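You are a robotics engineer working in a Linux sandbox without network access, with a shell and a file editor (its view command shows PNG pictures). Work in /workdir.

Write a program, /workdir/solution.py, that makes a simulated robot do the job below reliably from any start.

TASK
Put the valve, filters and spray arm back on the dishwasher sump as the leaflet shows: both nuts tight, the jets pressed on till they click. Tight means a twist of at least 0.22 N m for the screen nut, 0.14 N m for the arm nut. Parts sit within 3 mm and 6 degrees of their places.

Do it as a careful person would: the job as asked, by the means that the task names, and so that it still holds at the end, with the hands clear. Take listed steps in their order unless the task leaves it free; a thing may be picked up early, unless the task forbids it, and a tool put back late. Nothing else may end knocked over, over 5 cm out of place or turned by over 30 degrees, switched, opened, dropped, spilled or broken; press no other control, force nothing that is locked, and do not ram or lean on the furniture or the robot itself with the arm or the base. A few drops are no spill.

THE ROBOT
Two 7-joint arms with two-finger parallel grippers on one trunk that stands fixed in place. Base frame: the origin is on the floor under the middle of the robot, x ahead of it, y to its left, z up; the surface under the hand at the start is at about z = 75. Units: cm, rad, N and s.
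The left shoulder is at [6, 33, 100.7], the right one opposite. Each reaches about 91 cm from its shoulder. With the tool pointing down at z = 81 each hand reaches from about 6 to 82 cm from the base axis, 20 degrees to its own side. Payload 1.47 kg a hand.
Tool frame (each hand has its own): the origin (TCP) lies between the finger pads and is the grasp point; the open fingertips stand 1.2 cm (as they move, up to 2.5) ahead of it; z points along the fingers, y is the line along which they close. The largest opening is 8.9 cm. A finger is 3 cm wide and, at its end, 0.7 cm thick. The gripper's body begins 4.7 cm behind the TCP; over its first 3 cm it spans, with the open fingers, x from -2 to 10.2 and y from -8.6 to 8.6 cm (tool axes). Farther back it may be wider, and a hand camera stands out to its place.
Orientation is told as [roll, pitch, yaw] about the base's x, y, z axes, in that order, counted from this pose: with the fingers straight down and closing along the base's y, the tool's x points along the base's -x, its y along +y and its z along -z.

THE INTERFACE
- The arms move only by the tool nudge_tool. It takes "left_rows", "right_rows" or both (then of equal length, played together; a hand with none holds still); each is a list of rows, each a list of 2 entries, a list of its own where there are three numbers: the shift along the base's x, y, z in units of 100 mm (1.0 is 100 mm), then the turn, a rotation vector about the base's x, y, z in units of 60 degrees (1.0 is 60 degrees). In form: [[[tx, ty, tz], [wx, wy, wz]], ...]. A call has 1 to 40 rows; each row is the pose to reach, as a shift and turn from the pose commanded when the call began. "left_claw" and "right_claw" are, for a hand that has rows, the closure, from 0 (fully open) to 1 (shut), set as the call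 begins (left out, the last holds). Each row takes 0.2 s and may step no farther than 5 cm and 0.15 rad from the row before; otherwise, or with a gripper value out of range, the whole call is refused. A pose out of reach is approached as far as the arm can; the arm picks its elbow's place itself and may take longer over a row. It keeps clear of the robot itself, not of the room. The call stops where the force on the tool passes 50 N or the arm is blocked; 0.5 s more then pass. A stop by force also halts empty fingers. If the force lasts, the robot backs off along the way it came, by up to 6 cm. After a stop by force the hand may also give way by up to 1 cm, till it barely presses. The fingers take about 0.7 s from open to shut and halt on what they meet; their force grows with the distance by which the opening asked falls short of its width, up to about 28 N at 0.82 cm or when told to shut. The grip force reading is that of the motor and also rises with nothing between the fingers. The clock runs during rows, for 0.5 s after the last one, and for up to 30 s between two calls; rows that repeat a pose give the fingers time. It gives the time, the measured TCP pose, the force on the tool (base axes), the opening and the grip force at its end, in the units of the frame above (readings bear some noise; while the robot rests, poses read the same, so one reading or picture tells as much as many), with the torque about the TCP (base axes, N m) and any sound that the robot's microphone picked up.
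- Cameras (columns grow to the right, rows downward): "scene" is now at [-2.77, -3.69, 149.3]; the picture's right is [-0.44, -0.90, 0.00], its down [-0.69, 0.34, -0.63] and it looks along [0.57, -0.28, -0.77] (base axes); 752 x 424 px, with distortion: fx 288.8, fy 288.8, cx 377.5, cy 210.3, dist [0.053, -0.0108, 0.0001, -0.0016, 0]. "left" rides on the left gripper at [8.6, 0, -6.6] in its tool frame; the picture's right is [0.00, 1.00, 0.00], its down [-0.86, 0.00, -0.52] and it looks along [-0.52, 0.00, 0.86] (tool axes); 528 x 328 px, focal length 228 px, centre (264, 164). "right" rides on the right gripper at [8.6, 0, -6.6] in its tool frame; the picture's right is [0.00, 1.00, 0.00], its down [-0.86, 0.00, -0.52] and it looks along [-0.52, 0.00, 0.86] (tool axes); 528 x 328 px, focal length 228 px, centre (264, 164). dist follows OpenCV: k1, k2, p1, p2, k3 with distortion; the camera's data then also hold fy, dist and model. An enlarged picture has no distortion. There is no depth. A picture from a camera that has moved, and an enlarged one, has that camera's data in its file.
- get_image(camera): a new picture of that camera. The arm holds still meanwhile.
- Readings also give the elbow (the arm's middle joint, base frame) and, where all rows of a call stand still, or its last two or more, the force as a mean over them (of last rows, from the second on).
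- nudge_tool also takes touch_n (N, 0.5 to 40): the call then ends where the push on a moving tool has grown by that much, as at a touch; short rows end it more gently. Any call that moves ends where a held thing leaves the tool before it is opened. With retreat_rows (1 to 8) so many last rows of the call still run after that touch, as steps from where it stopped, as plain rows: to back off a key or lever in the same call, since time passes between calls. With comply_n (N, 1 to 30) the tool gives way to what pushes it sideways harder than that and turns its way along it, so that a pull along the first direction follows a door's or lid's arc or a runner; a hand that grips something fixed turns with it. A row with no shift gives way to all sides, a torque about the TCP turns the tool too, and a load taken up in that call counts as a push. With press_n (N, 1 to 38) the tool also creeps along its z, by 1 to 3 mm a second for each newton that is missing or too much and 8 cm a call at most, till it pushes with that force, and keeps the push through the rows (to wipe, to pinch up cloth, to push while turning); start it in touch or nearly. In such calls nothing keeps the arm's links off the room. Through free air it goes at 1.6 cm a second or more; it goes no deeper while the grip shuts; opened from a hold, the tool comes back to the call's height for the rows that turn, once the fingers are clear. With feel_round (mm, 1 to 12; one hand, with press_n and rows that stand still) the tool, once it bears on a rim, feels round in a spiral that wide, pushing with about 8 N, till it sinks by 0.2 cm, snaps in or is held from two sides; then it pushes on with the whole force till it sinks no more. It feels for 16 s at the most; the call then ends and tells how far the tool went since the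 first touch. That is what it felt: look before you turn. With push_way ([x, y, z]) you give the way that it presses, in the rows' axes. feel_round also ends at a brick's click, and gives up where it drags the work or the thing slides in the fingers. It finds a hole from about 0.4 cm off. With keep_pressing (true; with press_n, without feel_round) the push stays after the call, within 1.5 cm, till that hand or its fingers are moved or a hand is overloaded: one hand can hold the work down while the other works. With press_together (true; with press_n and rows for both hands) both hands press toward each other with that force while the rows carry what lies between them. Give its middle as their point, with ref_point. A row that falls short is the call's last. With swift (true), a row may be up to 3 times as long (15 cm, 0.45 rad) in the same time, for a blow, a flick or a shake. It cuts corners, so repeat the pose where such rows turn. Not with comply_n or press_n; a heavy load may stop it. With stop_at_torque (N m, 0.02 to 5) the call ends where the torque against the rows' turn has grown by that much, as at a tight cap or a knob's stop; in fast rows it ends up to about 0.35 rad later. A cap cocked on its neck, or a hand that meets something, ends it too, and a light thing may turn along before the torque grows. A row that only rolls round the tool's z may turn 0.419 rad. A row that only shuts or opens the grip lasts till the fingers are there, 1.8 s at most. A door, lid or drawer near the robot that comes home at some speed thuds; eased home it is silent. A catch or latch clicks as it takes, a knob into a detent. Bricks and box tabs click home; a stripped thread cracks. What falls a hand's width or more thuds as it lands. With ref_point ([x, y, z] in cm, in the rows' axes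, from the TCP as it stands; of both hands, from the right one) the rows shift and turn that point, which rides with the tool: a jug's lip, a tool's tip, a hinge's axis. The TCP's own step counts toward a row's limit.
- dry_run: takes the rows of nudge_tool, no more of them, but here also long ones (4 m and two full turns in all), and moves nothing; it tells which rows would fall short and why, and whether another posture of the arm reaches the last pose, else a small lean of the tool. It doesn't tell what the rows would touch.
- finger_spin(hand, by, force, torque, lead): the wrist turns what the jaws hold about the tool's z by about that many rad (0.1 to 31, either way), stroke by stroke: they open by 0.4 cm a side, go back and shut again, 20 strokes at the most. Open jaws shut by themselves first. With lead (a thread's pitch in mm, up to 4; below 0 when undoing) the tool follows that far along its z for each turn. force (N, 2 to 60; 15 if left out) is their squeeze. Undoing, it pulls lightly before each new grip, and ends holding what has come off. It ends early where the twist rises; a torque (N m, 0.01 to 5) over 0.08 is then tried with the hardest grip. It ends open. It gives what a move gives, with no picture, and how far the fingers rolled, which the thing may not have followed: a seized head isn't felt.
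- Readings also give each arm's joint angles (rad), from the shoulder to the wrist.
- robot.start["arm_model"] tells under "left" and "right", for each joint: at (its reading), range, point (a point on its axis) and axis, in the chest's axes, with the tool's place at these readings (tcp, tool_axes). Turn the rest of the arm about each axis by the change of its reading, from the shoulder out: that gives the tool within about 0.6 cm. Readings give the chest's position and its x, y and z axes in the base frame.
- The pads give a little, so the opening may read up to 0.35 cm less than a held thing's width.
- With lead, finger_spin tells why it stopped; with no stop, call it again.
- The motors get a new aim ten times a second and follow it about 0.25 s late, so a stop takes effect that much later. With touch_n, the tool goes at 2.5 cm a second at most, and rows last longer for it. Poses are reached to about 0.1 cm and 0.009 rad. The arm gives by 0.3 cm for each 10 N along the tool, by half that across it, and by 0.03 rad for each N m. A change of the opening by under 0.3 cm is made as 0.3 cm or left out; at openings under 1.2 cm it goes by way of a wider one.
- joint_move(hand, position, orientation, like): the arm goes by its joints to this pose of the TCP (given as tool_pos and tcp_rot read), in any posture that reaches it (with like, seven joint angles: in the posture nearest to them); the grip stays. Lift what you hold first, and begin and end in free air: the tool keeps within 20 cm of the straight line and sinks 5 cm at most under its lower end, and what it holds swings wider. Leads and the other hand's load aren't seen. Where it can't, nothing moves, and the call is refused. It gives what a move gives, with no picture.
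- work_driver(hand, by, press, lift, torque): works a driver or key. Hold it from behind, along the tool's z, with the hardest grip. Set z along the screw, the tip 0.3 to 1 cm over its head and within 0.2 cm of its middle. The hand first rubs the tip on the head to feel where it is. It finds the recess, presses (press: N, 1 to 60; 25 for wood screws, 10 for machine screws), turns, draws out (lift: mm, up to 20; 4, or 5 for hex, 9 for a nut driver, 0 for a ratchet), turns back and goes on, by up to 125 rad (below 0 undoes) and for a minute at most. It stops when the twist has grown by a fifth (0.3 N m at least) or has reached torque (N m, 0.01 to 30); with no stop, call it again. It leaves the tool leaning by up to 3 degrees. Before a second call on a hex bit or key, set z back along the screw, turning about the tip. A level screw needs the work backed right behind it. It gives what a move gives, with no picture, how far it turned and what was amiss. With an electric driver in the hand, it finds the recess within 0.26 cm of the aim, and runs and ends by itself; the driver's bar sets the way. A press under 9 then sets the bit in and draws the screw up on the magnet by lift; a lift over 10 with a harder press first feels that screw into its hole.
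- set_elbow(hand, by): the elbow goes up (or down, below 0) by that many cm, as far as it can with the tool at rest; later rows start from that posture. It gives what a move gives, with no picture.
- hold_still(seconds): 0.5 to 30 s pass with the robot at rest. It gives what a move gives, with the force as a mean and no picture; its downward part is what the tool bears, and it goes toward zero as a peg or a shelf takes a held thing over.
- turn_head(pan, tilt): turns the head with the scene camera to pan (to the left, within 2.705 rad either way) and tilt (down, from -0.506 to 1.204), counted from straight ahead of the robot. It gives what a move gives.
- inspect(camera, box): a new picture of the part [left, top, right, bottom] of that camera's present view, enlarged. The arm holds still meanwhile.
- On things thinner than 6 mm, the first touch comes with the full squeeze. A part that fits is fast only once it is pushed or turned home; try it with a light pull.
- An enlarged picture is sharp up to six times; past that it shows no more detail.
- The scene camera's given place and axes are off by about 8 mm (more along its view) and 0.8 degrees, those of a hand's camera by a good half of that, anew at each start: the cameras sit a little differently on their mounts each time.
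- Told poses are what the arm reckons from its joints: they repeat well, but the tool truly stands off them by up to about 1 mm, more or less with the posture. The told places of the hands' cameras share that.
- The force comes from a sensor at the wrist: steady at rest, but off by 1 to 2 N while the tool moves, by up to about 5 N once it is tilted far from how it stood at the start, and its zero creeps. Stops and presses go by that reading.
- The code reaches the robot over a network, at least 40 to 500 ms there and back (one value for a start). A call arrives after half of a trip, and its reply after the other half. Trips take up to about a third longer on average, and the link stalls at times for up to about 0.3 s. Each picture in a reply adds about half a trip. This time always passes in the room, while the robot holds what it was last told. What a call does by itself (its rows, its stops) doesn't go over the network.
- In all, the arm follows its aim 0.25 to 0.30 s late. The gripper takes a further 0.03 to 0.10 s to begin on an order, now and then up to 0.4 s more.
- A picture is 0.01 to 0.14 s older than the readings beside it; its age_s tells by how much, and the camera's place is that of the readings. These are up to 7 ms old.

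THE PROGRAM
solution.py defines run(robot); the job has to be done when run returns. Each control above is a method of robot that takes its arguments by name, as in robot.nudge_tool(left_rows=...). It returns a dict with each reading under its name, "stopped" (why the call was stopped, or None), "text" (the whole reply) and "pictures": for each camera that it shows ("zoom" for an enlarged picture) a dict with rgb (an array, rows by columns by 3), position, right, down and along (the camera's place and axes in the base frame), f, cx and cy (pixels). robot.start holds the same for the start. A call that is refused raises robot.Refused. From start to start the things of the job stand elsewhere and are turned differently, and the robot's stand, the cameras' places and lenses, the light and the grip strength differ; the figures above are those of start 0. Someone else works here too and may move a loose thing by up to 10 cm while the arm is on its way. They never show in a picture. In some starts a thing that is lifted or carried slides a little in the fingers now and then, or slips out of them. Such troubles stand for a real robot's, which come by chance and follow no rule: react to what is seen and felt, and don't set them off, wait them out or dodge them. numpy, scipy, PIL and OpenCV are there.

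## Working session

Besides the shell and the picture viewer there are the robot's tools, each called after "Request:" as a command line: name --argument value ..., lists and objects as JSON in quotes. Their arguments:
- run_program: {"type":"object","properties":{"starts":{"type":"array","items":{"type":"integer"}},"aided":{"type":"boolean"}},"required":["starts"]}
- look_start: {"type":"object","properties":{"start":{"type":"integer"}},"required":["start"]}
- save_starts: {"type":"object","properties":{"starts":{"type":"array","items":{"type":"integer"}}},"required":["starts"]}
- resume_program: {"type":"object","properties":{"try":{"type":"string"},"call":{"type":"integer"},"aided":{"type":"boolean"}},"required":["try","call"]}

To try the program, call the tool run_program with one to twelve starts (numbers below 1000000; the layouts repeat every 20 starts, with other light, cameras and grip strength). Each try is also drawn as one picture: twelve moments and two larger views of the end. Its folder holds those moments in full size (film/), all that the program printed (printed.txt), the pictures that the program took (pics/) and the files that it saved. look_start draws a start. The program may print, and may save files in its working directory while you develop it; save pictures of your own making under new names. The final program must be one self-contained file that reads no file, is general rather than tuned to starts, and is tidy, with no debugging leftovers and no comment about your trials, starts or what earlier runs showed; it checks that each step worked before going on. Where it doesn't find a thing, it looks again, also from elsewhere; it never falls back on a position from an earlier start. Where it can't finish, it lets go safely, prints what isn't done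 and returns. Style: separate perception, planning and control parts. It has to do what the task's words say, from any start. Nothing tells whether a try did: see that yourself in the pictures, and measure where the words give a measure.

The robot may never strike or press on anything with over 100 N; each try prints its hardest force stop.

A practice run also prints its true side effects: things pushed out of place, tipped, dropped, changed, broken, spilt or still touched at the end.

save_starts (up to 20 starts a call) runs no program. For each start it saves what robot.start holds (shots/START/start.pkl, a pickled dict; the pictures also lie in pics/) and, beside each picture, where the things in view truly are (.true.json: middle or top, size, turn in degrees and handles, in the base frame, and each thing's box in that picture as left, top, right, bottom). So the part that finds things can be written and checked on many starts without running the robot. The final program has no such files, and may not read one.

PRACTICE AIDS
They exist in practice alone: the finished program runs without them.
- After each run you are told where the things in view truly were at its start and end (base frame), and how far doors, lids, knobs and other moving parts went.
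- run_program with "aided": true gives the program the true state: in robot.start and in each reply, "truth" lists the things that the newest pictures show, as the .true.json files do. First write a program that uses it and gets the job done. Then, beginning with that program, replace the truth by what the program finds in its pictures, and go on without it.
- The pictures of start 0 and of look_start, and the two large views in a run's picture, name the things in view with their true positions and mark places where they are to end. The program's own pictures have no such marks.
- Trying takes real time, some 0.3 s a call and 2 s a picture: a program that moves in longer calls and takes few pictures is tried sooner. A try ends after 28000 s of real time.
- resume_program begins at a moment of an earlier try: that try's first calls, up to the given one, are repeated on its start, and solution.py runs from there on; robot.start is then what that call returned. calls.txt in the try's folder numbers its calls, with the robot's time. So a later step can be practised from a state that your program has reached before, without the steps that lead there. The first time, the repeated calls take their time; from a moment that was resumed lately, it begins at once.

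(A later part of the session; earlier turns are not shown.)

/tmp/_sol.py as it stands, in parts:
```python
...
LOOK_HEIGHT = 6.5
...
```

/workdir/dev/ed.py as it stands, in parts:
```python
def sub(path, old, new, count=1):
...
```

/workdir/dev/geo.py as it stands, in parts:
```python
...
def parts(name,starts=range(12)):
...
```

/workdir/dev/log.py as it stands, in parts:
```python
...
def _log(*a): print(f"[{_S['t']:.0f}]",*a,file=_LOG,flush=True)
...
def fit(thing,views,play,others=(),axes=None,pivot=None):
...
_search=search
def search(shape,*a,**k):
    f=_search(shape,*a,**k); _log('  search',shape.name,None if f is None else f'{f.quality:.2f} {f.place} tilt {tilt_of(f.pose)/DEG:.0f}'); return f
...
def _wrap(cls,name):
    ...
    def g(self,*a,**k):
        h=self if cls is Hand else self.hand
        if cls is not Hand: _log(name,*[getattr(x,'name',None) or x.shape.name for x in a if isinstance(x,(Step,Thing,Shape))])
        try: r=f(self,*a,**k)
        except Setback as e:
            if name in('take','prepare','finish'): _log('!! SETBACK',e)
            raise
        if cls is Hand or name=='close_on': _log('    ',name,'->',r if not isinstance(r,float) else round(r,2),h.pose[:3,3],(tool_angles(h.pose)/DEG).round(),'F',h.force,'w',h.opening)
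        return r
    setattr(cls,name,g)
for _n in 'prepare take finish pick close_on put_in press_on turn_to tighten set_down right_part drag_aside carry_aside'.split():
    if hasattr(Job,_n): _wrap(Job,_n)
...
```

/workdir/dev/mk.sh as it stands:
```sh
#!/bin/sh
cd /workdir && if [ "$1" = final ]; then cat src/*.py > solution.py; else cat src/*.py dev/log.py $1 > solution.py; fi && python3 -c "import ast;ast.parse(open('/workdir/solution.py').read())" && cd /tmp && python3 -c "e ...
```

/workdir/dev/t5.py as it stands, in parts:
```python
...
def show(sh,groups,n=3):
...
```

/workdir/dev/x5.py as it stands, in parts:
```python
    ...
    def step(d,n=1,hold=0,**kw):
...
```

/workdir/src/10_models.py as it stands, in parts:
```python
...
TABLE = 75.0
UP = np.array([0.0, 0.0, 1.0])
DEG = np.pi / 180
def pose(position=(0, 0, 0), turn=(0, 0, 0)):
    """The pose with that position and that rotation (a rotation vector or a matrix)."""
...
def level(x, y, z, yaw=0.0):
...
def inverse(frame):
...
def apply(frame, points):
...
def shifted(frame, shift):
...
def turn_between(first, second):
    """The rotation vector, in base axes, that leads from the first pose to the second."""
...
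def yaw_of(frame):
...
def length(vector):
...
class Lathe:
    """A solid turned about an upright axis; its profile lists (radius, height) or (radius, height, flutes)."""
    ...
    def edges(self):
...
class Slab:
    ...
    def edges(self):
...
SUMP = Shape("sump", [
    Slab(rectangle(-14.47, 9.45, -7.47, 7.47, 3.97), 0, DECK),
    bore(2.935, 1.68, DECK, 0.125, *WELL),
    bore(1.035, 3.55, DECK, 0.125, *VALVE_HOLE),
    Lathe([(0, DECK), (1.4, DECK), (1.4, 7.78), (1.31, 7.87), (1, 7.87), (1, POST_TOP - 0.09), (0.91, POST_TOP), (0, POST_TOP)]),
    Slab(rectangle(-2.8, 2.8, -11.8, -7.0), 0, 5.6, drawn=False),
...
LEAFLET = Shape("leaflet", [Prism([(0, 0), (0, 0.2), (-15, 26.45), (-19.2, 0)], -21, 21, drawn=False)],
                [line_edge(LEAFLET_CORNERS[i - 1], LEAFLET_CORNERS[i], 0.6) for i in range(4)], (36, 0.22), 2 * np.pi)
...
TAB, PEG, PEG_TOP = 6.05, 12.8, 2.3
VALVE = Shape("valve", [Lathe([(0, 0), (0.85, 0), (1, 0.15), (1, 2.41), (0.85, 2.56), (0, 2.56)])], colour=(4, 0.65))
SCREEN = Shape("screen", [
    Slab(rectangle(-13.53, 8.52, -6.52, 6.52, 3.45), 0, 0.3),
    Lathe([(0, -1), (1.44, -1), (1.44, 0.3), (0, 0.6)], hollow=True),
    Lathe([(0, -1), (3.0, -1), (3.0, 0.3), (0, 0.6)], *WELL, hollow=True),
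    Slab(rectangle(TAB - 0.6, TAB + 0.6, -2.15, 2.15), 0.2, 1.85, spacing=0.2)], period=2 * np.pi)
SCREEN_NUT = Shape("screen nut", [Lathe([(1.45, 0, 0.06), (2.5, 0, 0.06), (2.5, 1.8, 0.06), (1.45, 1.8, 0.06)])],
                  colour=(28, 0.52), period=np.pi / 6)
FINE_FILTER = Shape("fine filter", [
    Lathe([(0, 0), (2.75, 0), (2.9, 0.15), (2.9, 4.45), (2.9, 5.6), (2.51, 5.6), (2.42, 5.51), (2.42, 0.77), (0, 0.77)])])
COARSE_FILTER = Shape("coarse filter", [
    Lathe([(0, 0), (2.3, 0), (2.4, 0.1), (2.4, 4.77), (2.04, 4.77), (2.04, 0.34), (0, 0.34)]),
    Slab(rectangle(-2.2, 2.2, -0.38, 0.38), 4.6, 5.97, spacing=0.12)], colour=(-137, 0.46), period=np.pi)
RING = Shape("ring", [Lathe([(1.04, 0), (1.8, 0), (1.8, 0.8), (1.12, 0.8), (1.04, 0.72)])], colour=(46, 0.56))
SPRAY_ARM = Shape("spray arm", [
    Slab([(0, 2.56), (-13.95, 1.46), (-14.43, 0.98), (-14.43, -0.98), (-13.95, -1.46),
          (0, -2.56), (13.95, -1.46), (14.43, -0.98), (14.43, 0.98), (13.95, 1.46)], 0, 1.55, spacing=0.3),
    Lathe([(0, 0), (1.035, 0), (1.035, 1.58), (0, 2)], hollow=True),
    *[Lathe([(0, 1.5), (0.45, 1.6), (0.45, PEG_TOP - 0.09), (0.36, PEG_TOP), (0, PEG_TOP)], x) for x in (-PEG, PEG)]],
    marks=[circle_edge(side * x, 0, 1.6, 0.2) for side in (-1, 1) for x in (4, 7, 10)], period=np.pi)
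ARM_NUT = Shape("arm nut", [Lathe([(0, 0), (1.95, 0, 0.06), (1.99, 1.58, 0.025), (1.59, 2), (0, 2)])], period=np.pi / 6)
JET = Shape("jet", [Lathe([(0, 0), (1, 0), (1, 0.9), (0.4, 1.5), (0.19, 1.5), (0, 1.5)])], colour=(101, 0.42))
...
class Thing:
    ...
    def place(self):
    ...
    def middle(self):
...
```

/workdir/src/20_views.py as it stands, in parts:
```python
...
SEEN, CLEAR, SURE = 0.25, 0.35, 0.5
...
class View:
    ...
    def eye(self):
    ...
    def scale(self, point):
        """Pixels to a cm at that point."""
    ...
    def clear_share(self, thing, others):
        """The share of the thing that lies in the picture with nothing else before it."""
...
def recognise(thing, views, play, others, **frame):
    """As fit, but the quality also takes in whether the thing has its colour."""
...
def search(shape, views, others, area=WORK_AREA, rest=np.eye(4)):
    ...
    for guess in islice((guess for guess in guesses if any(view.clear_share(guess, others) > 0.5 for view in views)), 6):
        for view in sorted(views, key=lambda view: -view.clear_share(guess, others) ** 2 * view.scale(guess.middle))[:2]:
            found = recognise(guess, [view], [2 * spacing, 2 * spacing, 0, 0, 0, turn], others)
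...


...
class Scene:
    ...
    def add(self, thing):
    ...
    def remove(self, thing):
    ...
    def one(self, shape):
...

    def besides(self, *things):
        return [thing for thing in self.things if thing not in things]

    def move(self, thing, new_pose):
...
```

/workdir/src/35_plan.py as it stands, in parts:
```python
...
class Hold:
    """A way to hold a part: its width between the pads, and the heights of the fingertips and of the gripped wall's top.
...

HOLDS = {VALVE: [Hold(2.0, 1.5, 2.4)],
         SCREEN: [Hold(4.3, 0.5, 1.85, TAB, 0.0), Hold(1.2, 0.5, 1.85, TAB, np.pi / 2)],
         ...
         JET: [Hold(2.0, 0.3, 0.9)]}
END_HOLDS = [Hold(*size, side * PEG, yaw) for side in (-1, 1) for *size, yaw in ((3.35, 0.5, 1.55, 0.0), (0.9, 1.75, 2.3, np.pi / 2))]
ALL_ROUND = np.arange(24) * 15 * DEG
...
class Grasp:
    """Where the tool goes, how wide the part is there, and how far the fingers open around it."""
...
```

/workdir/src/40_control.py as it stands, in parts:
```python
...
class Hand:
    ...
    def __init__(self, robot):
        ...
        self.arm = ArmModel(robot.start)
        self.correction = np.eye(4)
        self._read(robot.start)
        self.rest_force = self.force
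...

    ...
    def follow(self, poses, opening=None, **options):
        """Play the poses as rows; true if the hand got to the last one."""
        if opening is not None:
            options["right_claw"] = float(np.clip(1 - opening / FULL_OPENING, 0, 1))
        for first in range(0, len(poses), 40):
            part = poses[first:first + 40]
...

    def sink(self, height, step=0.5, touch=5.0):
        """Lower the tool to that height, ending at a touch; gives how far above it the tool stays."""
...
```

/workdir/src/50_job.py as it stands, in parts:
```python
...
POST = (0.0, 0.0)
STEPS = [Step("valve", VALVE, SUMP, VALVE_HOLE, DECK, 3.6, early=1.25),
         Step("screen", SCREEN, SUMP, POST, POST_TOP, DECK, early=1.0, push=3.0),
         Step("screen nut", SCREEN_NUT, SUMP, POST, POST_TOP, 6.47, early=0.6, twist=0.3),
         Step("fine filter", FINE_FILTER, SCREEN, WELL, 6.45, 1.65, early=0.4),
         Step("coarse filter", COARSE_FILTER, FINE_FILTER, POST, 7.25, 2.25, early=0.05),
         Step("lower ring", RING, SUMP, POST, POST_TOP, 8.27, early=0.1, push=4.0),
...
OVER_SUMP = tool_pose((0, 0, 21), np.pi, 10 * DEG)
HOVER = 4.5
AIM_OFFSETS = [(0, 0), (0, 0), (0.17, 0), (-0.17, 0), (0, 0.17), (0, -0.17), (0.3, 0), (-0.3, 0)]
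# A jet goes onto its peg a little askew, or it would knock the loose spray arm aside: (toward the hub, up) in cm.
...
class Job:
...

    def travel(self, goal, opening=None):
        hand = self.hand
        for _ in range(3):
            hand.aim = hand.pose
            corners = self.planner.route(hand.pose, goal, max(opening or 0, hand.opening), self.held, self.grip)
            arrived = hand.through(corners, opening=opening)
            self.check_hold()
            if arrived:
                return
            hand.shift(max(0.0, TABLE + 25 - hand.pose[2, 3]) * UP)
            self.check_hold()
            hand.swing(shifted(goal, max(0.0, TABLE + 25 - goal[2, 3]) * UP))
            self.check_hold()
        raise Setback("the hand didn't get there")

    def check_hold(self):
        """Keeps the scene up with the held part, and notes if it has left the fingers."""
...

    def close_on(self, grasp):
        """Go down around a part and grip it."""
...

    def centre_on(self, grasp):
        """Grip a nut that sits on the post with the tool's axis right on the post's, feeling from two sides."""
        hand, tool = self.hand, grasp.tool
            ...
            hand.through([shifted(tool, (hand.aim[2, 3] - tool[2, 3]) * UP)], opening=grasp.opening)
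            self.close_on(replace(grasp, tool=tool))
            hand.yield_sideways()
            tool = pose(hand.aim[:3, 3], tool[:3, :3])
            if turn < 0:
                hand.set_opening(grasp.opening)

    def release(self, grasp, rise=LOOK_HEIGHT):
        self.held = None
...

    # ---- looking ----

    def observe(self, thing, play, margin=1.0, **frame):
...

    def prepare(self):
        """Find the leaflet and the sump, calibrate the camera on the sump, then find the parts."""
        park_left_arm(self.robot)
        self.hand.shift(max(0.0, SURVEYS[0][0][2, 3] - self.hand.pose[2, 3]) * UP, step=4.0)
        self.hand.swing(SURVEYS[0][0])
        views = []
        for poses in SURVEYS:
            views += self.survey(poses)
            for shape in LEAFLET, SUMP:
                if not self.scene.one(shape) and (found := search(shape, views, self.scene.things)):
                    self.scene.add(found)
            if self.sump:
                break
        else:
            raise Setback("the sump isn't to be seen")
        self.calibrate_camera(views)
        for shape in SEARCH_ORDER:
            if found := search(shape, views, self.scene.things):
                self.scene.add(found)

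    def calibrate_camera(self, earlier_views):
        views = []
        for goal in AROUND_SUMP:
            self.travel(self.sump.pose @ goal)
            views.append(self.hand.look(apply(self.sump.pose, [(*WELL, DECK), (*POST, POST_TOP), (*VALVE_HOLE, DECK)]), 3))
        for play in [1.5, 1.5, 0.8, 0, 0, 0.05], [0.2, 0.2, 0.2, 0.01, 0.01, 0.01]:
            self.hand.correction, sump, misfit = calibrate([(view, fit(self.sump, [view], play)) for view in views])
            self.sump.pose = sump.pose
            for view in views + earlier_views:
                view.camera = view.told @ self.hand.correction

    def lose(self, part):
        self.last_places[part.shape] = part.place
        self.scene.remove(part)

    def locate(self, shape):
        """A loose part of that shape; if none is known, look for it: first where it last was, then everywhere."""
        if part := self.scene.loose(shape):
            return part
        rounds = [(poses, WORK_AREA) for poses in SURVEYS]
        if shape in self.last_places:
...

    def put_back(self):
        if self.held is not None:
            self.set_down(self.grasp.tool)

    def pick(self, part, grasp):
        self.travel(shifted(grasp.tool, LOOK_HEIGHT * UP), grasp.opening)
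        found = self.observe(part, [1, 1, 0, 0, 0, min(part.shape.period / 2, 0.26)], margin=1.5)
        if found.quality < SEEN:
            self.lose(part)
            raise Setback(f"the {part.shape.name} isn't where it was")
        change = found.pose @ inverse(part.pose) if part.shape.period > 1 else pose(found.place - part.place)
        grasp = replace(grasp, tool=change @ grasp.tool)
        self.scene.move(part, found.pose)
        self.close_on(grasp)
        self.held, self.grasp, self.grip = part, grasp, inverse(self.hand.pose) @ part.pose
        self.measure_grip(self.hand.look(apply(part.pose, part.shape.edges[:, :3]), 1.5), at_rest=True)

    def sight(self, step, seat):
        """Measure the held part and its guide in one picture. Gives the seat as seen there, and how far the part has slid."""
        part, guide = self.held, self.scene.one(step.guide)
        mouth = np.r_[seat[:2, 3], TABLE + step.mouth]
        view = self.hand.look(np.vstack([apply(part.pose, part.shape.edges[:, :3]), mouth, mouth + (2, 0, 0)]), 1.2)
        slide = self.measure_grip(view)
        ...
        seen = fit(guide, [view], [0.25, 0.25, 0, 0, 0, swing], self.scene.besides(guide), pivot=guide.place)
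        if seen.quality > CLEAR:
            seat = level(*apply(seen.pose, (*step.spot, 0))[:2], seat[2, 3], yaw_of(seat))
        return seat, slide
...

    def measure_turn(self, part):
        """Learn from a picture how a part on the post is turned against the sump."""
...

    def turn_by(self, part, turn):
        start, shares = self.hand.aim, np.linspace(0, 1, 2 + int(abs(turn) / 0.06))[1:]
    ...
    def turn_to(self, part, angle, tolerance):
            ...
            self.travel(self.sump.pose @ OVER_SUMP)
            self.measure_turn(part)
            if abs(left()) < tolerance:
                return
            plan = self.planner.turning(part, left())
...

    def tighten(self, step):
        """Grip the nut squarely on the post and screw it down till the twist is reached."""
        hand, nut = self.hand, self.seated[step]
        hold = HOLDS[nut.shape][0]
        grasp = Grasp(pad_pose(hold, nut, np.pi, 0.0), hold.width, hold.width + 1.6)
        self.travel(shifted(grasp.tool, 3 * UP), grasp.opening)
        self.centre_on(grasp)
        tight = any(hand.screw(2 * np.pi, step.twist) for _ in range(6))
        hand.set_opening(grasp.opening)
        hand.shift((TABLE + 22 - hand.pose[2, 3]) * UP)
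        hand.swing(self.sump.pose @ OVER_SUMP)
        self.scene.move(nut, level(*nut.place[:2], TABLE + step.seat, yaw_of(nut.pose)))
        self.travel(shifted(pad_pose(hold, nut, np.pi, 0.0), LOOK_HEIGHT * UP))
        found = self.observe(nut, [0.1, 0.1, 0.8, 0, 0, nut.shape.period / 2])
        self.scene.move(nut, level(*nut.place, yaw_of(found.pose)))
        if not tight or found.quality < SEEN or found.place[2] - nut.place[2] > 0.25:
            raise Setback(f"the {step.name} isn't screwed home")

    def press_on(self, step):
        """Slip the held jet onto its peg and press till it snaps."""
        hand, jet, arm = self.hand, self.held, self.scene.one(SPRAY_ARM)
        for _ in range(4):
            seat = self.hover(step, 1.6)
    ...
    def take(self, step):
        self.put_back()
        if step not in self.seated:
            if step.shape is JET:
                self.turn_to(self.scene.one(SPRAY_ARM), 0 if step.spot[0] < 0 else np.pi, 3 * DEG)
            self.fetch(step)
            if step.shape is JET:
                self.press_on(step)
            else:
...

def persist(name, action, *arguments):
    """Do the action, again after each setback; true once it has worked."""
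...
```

```bash
cd /workdir && cp -r src src_028 && python3 - <<'EOF'
exec(open('/workdir/dev/ed.py').read())
J='50_job.py'
sub('10_models.py','Lathe([(0, 0), (1.95, 0, 0.06), (1.99, 1.58, 0.025), (1.59, 2), (0, 2)])','Lathe([(0, 0), (1.96, 0.05, 0.04), (1.97, 1.5, 0.015), (1.59, 1.89), (0, 1.89)])')
sub('10_models.py','(1, 0.15), (1, 2.41)','(0.99, 0.15), (0.99, 2.41)')
between('35_plan.py','HOLDS = {','END_HOLDS','''HOLDS = {VALVE: [Hold(2.0, 1.2, 2.4)],
         SCREEN: [Hold(4.3, 0.5, 1.85, TAB, 0.0), Hold(1.2, 0.5, 1.85, TAB, np.pi / 2)],
         SCREEN_NUT: [Hold(4.95, 0.4, 1.8)],
         FINE_FILTER: [Hold(5.8, 3.9, 5.6)],
         COARSE_FILTER: [Hold(0.76, 4.95, 5.97, 0.0, 0.0)],
         RING: [Hold(3.6, 0.15, 0.8)],
         SPRAY_ARM: [Hold(5.2, 0.55, 1.55, 0.0, 0.0)],
         ARM_NUT: [Hold(3.95, 0.3, 1.5)],
         JET: [Hold(2.0, 0.3, 0.9)]}
SPIN_HOLDS = {SCREEN_NUT: Hold(4.95, 0.9, 1.8), ARM_NUT: Hold(3.95, 0.3, 1.5)}
''')
sub(J,'3.6, early=1.25','3.6, early=1.55'); sub(J,'1.65, early=0.4','1.65, early=1.1'); sub(J,'2.25, early=0.05','2.25, early=0.2')
sub('40_control.py','''        self.correction = np.eye(4)
''','''        self.correction, self.shut = np.eye(4), False
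''')
sub('40_control.py','''        if opening is not None:
''','''        if opening is not None:
            self.shut = opening == 0
''')
sub('40_control.py','''    def sink(self''','''    def rise_to(self, height, step=3.0):
        if self.pose[2, 3] < height:
            self.shift((height - self.aim[2, 3]) * UP, step)

    def sink(self''')
between(J,'    def travel(','    def check_hold','''    def travel(self, goal, opening=None):
        hand = self.hand
        for _ in range(3):
            hand.aim = hand.pose
            corners = self.planner.route(hand.pose, goal, max(opening or 0, hand.opening), self.held, self.grip)
            arrived = hand.through(corners, opening=opening)
            self.check_hold()
            if arrived:
                return
            hand.rise_to(FREE_AIR)
            self.check_hold()
            hand.swing(shifted(goal, max(0.0, FREE_AIR - goal[2, 3]) * UP))
            self.check_hold()
        raise Setback("the hand didn't get there")

''')
between(J,'    def close_on(','    def centre_on','''    def reach_around(self, grasp):
        """Go down till the open fingers stand on both sides of a part."""
        hand = self.hand
        hand.settle(shifted(grasp.tool, (hand.pose[2, 3] - grasp.tool[2, 3]) * UP))
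        if hand.sink(grasp.tool[2, 3]) > 0.3:
            raise Setback("something is in the way of the fingers")

    def close_on(self, grasp):
        self.hand.set_opening(0)
        if abs(self.hand.opening - grasp.width) > 0.35:
            raise Setback("the fingers didn't get hold")

''')
sub(J,'''            self.close_on(replace(grasp, tool=tool))
''','''            self.reach_around(replace(grasp, tool=tool))
            self.close_on(grasp)
''')
sub(J,'''    # ---- looking ----
''','''    def let_go(self):
        """Put back or leave whatever is between the fingers, and take the hand up."""
        if self.held is not None:
            self.set_down(self.grasp.tool)
        elif self.hand.shut:
            self.hand.set_opening(self.hand.opening + 1.2)
        self.hand.rise_to(FREE_AIR, step=1.5)

    # ---- looking ----
''')
between(J,'    def prepare(','    def calibrate_camera','''    def prepare(self):
        """Find the leaflet and the sump, calibrate the camera on the sump, then find the parts."""
        park_left_arm(self.robot)
        self.hand.rise_to(SURVEYS[0][0][2, 3])
        self.hand.swing(SURVEYS[0][0])
        views = []
        for poses in SURVEYS:
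            views += self.survey(poses)
            for shape in LEAFLET, SUMP:
                if not self.scene.one(shape) and (found := search(shape, views, self.scene.things)):
                    self.scene.add(found)
            if self.sump:
                self.calibrate_camera(views)
                return self.take_stock(views)
        raise Setback("the sump isn't to be seen")

    def take_stock(self, views):
        """Strike off the loose parts that the views show to be gone, and look for all that are missing."""
        for part in self.scene.on_their_own():
            others = self.scene.besides(part)
            view = best_views(part, views, others)[0]
            if view.clear_share(part, others) > 0.7 and recognise(part, [view], [0.4, 0.4, 0, 0, 0, 0], others).quality < SEEN:
                self.scene.remove(part)
        for index, shape in enumerate(SEARCH_ORDER):
            if self.scene.count(shape) < SEARCH_ORDER[:index + 1].count(shape):
                if found := search(shape, views, self.scene.things):
                    self.scene.add(found)

    def follow_sump(self, views):
        """See whether the sump still stands where it did; if not, find it again, with all that is on it."""
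        sump, play = self.sump, [0.6, 0.6, 0, 0, 0, 0.04]
        if fit(sump, views[:1], play, self.scene.besides(sump)).quality < SEEN:
            found = search(SUMP, views, [thing for thing in self.scene.besides(sump) if thing not in self.scene.carriers])
            if found:
                self.scene.move(sump, level(*found.place[:2], sump.place[2], yaw_of(found.pose)))
        self.travel(sump.pose @ OVER_SUMP)
        found = fit(sump, [self.hand.look(apply(sump.pose, SUMP.edges[:, :3]))], play, self.scene.besides(sump))
        if found.quality > CLEAR and length(found.place - sump.place) + 10 * length(turn_between(sump.pose, found.pose)) > 0.2:
            self.scene.move(sump, found.pose)

    def recover(self):
        """After a setback: empty the hand, and look at everything anew."""
        self.let_go()
        if self.sump:
            views = self.survey(SURVEYS[0])
            self.follow_sump(views)
            self.take_stock(views)

''')
sub(J,'''    def put_back(self):
        if self.held is not None:
            self.set_down(self.grasp.tool)

''','')
between(J,'    def pick(','    def sight','''    def pick(self, part, grasp):
        """Grip the part, after a look at it from above and another with the fingers around it."""
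        self.travel(shifted(grasp.tool, LOOK_HEIGHT * UP), grasp.opening)
        found = self.observe(part, [1, 1, 0, 0, 0, min(part.shape.period / 2, 0.26)], margin=1.5)
        if found.quality > SEEN:
            change = found.pose @ inverse(part.pose) if part.shape.period > 1 else pose(found.place - part.place)
            grasp = replace(grasp, tool=change @ grasp.tool)
            self.scene.move(part, found.pose)
            self.reach_around(grasp)
            found = self.observe(part, [0.3, 0.3, 0, 0, 0, 0])
        if found.quality < SEEN:
            self.lose(part)
            raise Setback(f"the {part.shape.name} isn't where it was")
        self.close_on(grasp)
        self.held, self.grasp, self.grip = part, grasp, inverse(self.hand.pose) @ part.pose
        self.measure_grip(self.hand.look(apply(part.pose, part.shape.edges[:, :3]), 1.5), at_rest=True)

''')
sub(J,'''        if seen.quality > CLEAR:
            seat =''','''        if seen.quality < SEEN / 2:
            raise Setback(f"the {guide.shape.name} isn't where it was")
        if seen.quality > CLEAR:
            seat =''')
between(J,'    def measure_turn(','    def turn_by','''    def measure_turn(self, part, play):
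        """Learn from a picture how a part on the post is turned against the sump; false if it doesn't show."""
        view = self.hand.look(apply(self.sump.pose, SUMP.edges[:, :3]))
        sump = fit(self.sump, [view], [0.2, 0.2, 0, 0, 0, 0.01], self.scene.besides(self.sump))
        found = fit(part, [view], [0.2, 0.2, 0, 0, 0, play], self.scene.besides(part), pivot=part.place)
        if min(found.quality, sump.quality) < SEEN:
            return False
        self.scene.move(part, level(*part.place, yaw_of(self.sump.pose) + yaw_of(found.pose) - yaw_of(sump.pose)))
        return True

''')
sub(J,'''            self.measure_turn(part)
            if abs(left()) < tolerance:
''','''            if not self.measure_turn(part, 0.2) and not self.measure_turn(part, part.shape.period / 2):
                raise Setback(f"the {part.shape.name} isn't to be seen on the post")
            if abs(left()) < tolerance:
''')
sub(J,'''            self.close_on(grasp)
            if abs(turn) > 0.1:''','''            self.reach_around(grasp)
            self.close_on(grasp)
            if abs(turn) > 0.1:''')
sub(J,'''                self.measure_turn(part)
                if abs(left()) < tolerance / 2:
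''','''                if not self.measure_turn(part, 0.04) or abs(left()) < tolerance / 2:
''')
between(J,'    def tighten(','    def press_on','''    def tighten(self, step):
        """Grip the nut squarely on the post and screw it down till the twist is reached."""
        hand, nut, hold = self.hand, self.seated[step], SPIN_HOLDS[step.shape]
        self.scene.move(nut, level(*nut.place[:2], TABLE + step.seat, yaw_of(nut.pose)))
        grasp = Grasp(pad_pose(hold, nut, np.pi, 0.0), hold.width, hold.width + 1.6)
        self.travel(shifted(grasp.tool, 4 * UP), grasp.opening)
        centre = self.centre_on(grasp)
        for _ in range(6):
            tight = hand.screw(2 * np.pi, step.twist)
            if tight or hand.opening < grasp.width:
                break
            hand.shift(centre - hand.aim[:3, 3])
        self.release(grasp)
        hand.rise_to(FREE_AIR)
        hand.swing(self.sump.pose @ OVER_SUMP)
        self.travel(shifted(grasp.tool, LOOK_HEIGHT * UP))
        found = self.observe(nut, [0.1, 0.1, 0.8, 0, 0, nut.shape.period / 2])
        self.scene.move(nut, level(*nut.place, yaw_of(found.pose)))
        if not tight or found.quality < SEEN or found.place[2] - nut.place[2] > 0.2:
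            raise Setback(f"the {step.name} isn't screwed home")

''')
sub(J,'''            if turn < 0:
                hand.set_opening(grasp.opening)
''','''            if turn < 0:
                hand.set_opening(grasp.opening)
        return np.r_[tool[:2, 3], grasp.tool[2, 3]]
''')
sub(J,'feeling from two sides."""','feeling from two sides; gives the TCP."""')
sub(J,'''        self.put_back()
        if step not in''','''        if step not in''')
sub(J,'HOVER = 4.5\n','FREE_AIR = TABLE + 24\nHOVER = 4.5\n')
between(J,'def persist(',None,'''    def persist(self, name, action, *arguments):
        """Do the action, again after each setback; true once it has worked."""
        for attempt in range(TRIES):
            try:
                if attempt:
                    self.recover()
                action(*arguments)
                return True
            except (Setback, self.robot.Refused) as setback:
                print(f"{name}: {setback}")
        return False


def run(robot):
    job = Job(robot)
    tasks = [("survey", job.prepare), *((step.name, job.take, step) for step in STEPS), ("last check", job.finish)]
    while tasks and job.persist(*tasks[0]):
        tasks.pop(0)
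    job.persist("letting go", job.let_go)
    job.hand.rise_to(TABLE + 32)
    print("Not done: " + ", ".join(task[0] for task in tasks) if tasks else "Done.")
''')
sub(J,'3 * DEG)\n\n\n    def persist','3 * DEG)\n\n    def persist')
V='20_views.py'
sub(V,'''def search(shape''','''def best_views(thing, views, others):
    """The views in the order of how clear and how large they show the thing."""
    return sorted(views, key=lambda view: -view.clear_share(thing, others) ** 2 * view.scale(thing.middle))


def search(shape''')
sub(V,'''sorted(views, key=lambda view: -view.clear_share(guess, others) ** 2 * view.scale(guess.middle))[:2]:''','best_views(guess, views, others)[:2]:')
sub(V,'''    def besides(''','''    def count(self, shape):
        return sum(thing.shape is shape for thing in self.things)

    def on_their_own(self):
        """The parts that lie on the table."""
        return [thing for thing in self.things if thing.shape not in (SUMP, LEAFLET) and thing not in self.carriers
                and thing.middle[2] < TABLE + 4]

    def besides(''')
s=open('dev/log.py').read()
s=s.replace("if name in('take','prepare','finish')","if name in('take','prepare','finish','recover')").replace("'prepare take finish pick close_on","'prepare recover take finish pick close_on")
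s=s.replace("if cls is Hand or name=='close_on'","if name=='close_on' or cls is Hand and not(name=='sink' and abs(r)<.15)").replace("        if cls is not Hand: _log(name,","        if cls is not Hand and name!='close_on': _log(name,")
open('dev/log.py','w').write(s)
EOF
dev/mk.sh; OMP_NUM_THREADS=1 python3 dev/p2.py 0 1 2 3 4 5 6 7 8 9 > /tmp/p2a.txt 2>&1 & OMP_NUM_THREADS=1 python3 dev/p2.py 10 11 12 13 14 15 16 17 18 19 > /tmp/p2b.txt 2>&1; wait; cat /tmp/p2a.txt /tmp/p2b.txt | cut -c1-330
```

```text
ok
 0 | screen yaw 156 lean 22 room 2.9 w 4.3 play 1.6 seat 180 tool 180 t-90(w4.3) t-90(w4.3) | spray arm yaw 182 lean 0 room 1.1 w 5.2 play 1.6 seat 180 tool 180 5
 1 | screen yaw 188 lean 15 room 2.9 w 4.3 play 1.6 seat 180 tool 180 t-90(w4.3) t-90(w4.3) | drag w0.9 [  0. -89.] [-0.1  3. ] | spray arm yaw 181 lean 0 room 1.2 w 5.2 play 1.6 seat 180 tool 180 | first jet yaw 330 lean -8 room 1.4 w 2.0 play 1.6 seat -90 tool 270 5
 2 | screen yaw 195 lean 27 room 2.2 w 1.2 play 1.6 seat 90 tool 180 t-90(w4.3) | drag w0.9 [  0. -90.] [0.  2.5] | spray arm yaw 180 lean 0 room 1.4 w 5.2 play 1.6 seat 180 tool 180 5
 3 | screen yaw 175 lean 8 room 3.0 w 4.3 play 1.6 seat 180 tool 180 t-90(w4.3) t-90(w4.3) | drag w0.9 [  0. -90.] [0.  2.5] | spray arm yaw 180 lean 0 room 1.4 w 5.2 play 1.6 seat 180 tool 180 3
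 4 | screen yaw 212 lean 25 room 3.0 w 4.3 play 1.6 seat 180 tool 180 t-90(w4.3) t-90(w4.3) | lower ring yaw 330 lean 0 room 1.3 w 3.6 play 1.6 seat 180 tool 180 | drag w3.35 [   0. -175.] [-0.1  1. ] | spray arm yaw 185 lean 0 room 1.2 w 5.2 play 1.6 seat 180 tool 180 4
 5 | screen yaw 186 lean 15 room 3.0 w 1.2 play 1.6 seat 90 tool 180 t-90(w4.3) | spray arm yaw 183 lean 0 room 1.0 w 5.2 play 1.6 seat 180 tool 180 3
 6 | screen yaw 191 lean 38 room 1.7 w 1.2 play 1.6 seat 90 tool 180 t-90(w4.3) | lower ring yaw 165 lean 0 room 1.2 w 3.6 play 1.6 seat 180 tool 180 | drag w3.35 [  0. 180.] [0. 2.] | spray arm yaw 180 lean 0 room 1.2 w 5.2 play 1.6 seat 180 tool 180 | first jet yaw 180 lean 25 room 3.0 w 2.0 play 1.6 seat -90 tool 270 13
 7 | screen yaw 186 lean 22 room 3.0 w 1.2 play 1.6 seat -90 tool 180 t90(w4.3) | drag w0.9 [ 0. 91.] [-0.1  3. ] | spray arm yaw 181 lean 0 room 1.2 w 5.2 play 1.6 seat 180 tool 180 3
 8 | screen yaw 125 lean 15 room 3.0 w 1.2 play 1.6 seat -90 tool 180 t90(w4.3) | drag w3.35 [  0. 176.] [0.1 2. ] | spray arm yaw 176 lean 0 room 1.3 w 5.2 play 1.6 seat 180 tool 180 3
 9 | screen yaw 183 lean 40 room 1.6 w 1.2 play 1.6 seat 90 tool 180 t-90(w4.3) | coarse filter yaw 140 lean 0 room 1.4 w 0.76 play 1.6 seat 180 tool 180 | spray arm yaw 177 lean 0 room 1.1 w 5.2 play 1.6 seat 180 tool 180 | upper ring yaw 150 lean 8 room 1.0 w 3.6 play 1.6 seat 180 tool 180 5
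10 | screen yaw 163 lean 22 room 3.0 w 1.2 play 1.6 seat -90 tool 180 t90(w4.3) | drag w3.35 [   0. -178.] [-0.1  1.5] | spray arm yaw 182 lean 0 room 1.1 w 5.2 play 1.6 seat 180 tool 180 4
11 | screen yaw 159 lean 25 room 2.4 w 4.3 play 1.6 seat 180 tool 180 t-90(w4.3) t-90(w4.3) | drag w3.35 [  0. 176.] [0.1 2. ] | spray arm yaw 176 lean 0 room 1.3 w 5.2 play 1.6 seat 180 tool 180 | second jet yaw 345 lean -15 room 1.7 w 2.0 play 1.6 seat -90 tool 270 7
12 | screen yaw 166 lean 37 room 3.0 w 1.2 play 1.6 seat -90 tool 180 t90(w4.3) | drag w3.35 [  0. 177.] [0.1 2.5] | spray arm yaw 177 lean 0 room 1.2 w 5.2 play 1.6 seat 180 tool 180 | second jet yaw 330 lean -8 room 1.5 w 2.0 play 1.6 seat -90 tool 270 7
13 | screen yaw 186 lean 35 room 1.8 w 1.2 play 1.6 seat 90 tool 180 t-90(w4.3) | drag w3.35 [  0. 178.] [0. 1.] | spray arm yaw 178 lean 0 room 1.2 w 5.2 play 1.6 seat 180 tool 180 | first jet yaw 195 lean 8 room 1.0 w 2.0 play 1.6 seat -90 tool 270 5
14 | screen yaw 184 lean 45 room 3.0 w 1.2 play 1.6 seat 90 tool 180 t-90(w4.3) | drag w0.9 [  0. -93.] [0.1 2.5] | spray arm yaw 177 lean 0 room 1.4 w 5.2 play 1.6 seat 180 tool 180 5
15 | screen yaw 195 lean 35 room 3.0 w 1.2 play 1.6 seat -90 tool 180 t90(w4.3) | drag w3.35 [  0. 179.] [0.  1.5] | spray arm yaw 179 lean 0 room 1.4 w 5.2 play 1.6 seat 180 tool 180 | upper ring yaw 270 lean 8 room 3.0 w 3.6 play 1.6 seat 180 tool 180 | second jet yaw 180 lean 0 room 1.2 w 2.0 play 1.6 seat -90 tool 270 6
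16 | screen yaw 204 lean 33 room 1.4 w 1.2 play 1.6 seat 90 tool 180 t-90(w4.3) | drag w0.9 [  0. -92.] [0.1 1.5] | spray arm yaw 178 lean 0 room 1.2 w 5.2 play 1.6 seat 180 tool 180 5
17 | screen yaw 167 lean 33 room 2.1 w 1.2 play 1.6 seat -90 tool 180 t90(w4.3) | screen nut yaw 15 lean 0 room 1.4 w 4.95 play 1.6 seat -60 tool 184 | drag w3.35 [  0. 173.] [0.2 1.5] | spray arm yaw 173 lean 0 room 1.2 w 5.2 play 1.6 seat 180 tool 180 4
18 | screen yaw 187 lean 27 room 3.0 w 1.2 play 1.6 seat -90 tool 180 t90(w4.3) | drag w0.9 [ 0. 95.] [-0.1  1.5] | spray arm yaw 185 lean 0 room 1.4 w 5.2 play 1.6 seat 0 tool 180 4
19 | screen yaw 183 lean 27 room 3.0 w 1.2 play 1.6 seat 90 tool 180 t-90(w4.3) | spray arm yaw 178 lean 0 room 1.1 w 5.2 play 1.6 seat 180 tool 180 4
```

```bash
cd /workdir && ls && ls src dev && wc -l src/* solution.py && cat dev/mk.sh
```

```text
dev
pics
runs
shots
solution.py
src
src_026
src_028
start0
dev:
ba0.py
ba1.py
base.py
cal.pkl
cal2.pkl
dbg.py
e1.py
ed.py
g.py
g5.pkl
geo.py
jetlib.py
k.py
lay.py
lay2.py
lib.py
log.py
m1.py
mk.sh
mont.py
ovs.py
p1.py
p2.py
p3.py
r2.py
s1.py
s2.py
s3.py
s4.py
sheet.py
show13.py
show13b.py
st1.py
t1.py
t2.py
t3.py
t4.py
t5.py
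t6.py
t7.py
t8.py
v1.py
v2.py
v3.py
vis0.py
x1.py
x10.py
x11.py
x12.py
x13.py
x2.py
x3.py
x4.py
x5.py
x6.py
x7.py
x8.py
x9.py

src:
00_head.py
10_models.py
20_views.py
30_arm.py
35_plan.py
40_control.py
50_job.py
    14 src/00_head.py
   332 src/10_models.py
   307 src/20_views.py
    55 src/30_arm.py
   161 src/35_plan.py
   153 src/40_control.py
   516 src/50_job.py
  1610 solution.py
  3148 total
#!/bin/sh
cd /workdir && if [ "$1" = final ]; then cat src/*.py > solution.py; else cat src/*.py dev/log.py $1 > solution.py; fi && python3 -c "import ast;ast.parse(open('/workdir/solution.py').read())" && cd /tmp && python3 -c "exec(open('/workdir/solution.py').read())" && echo ok
```

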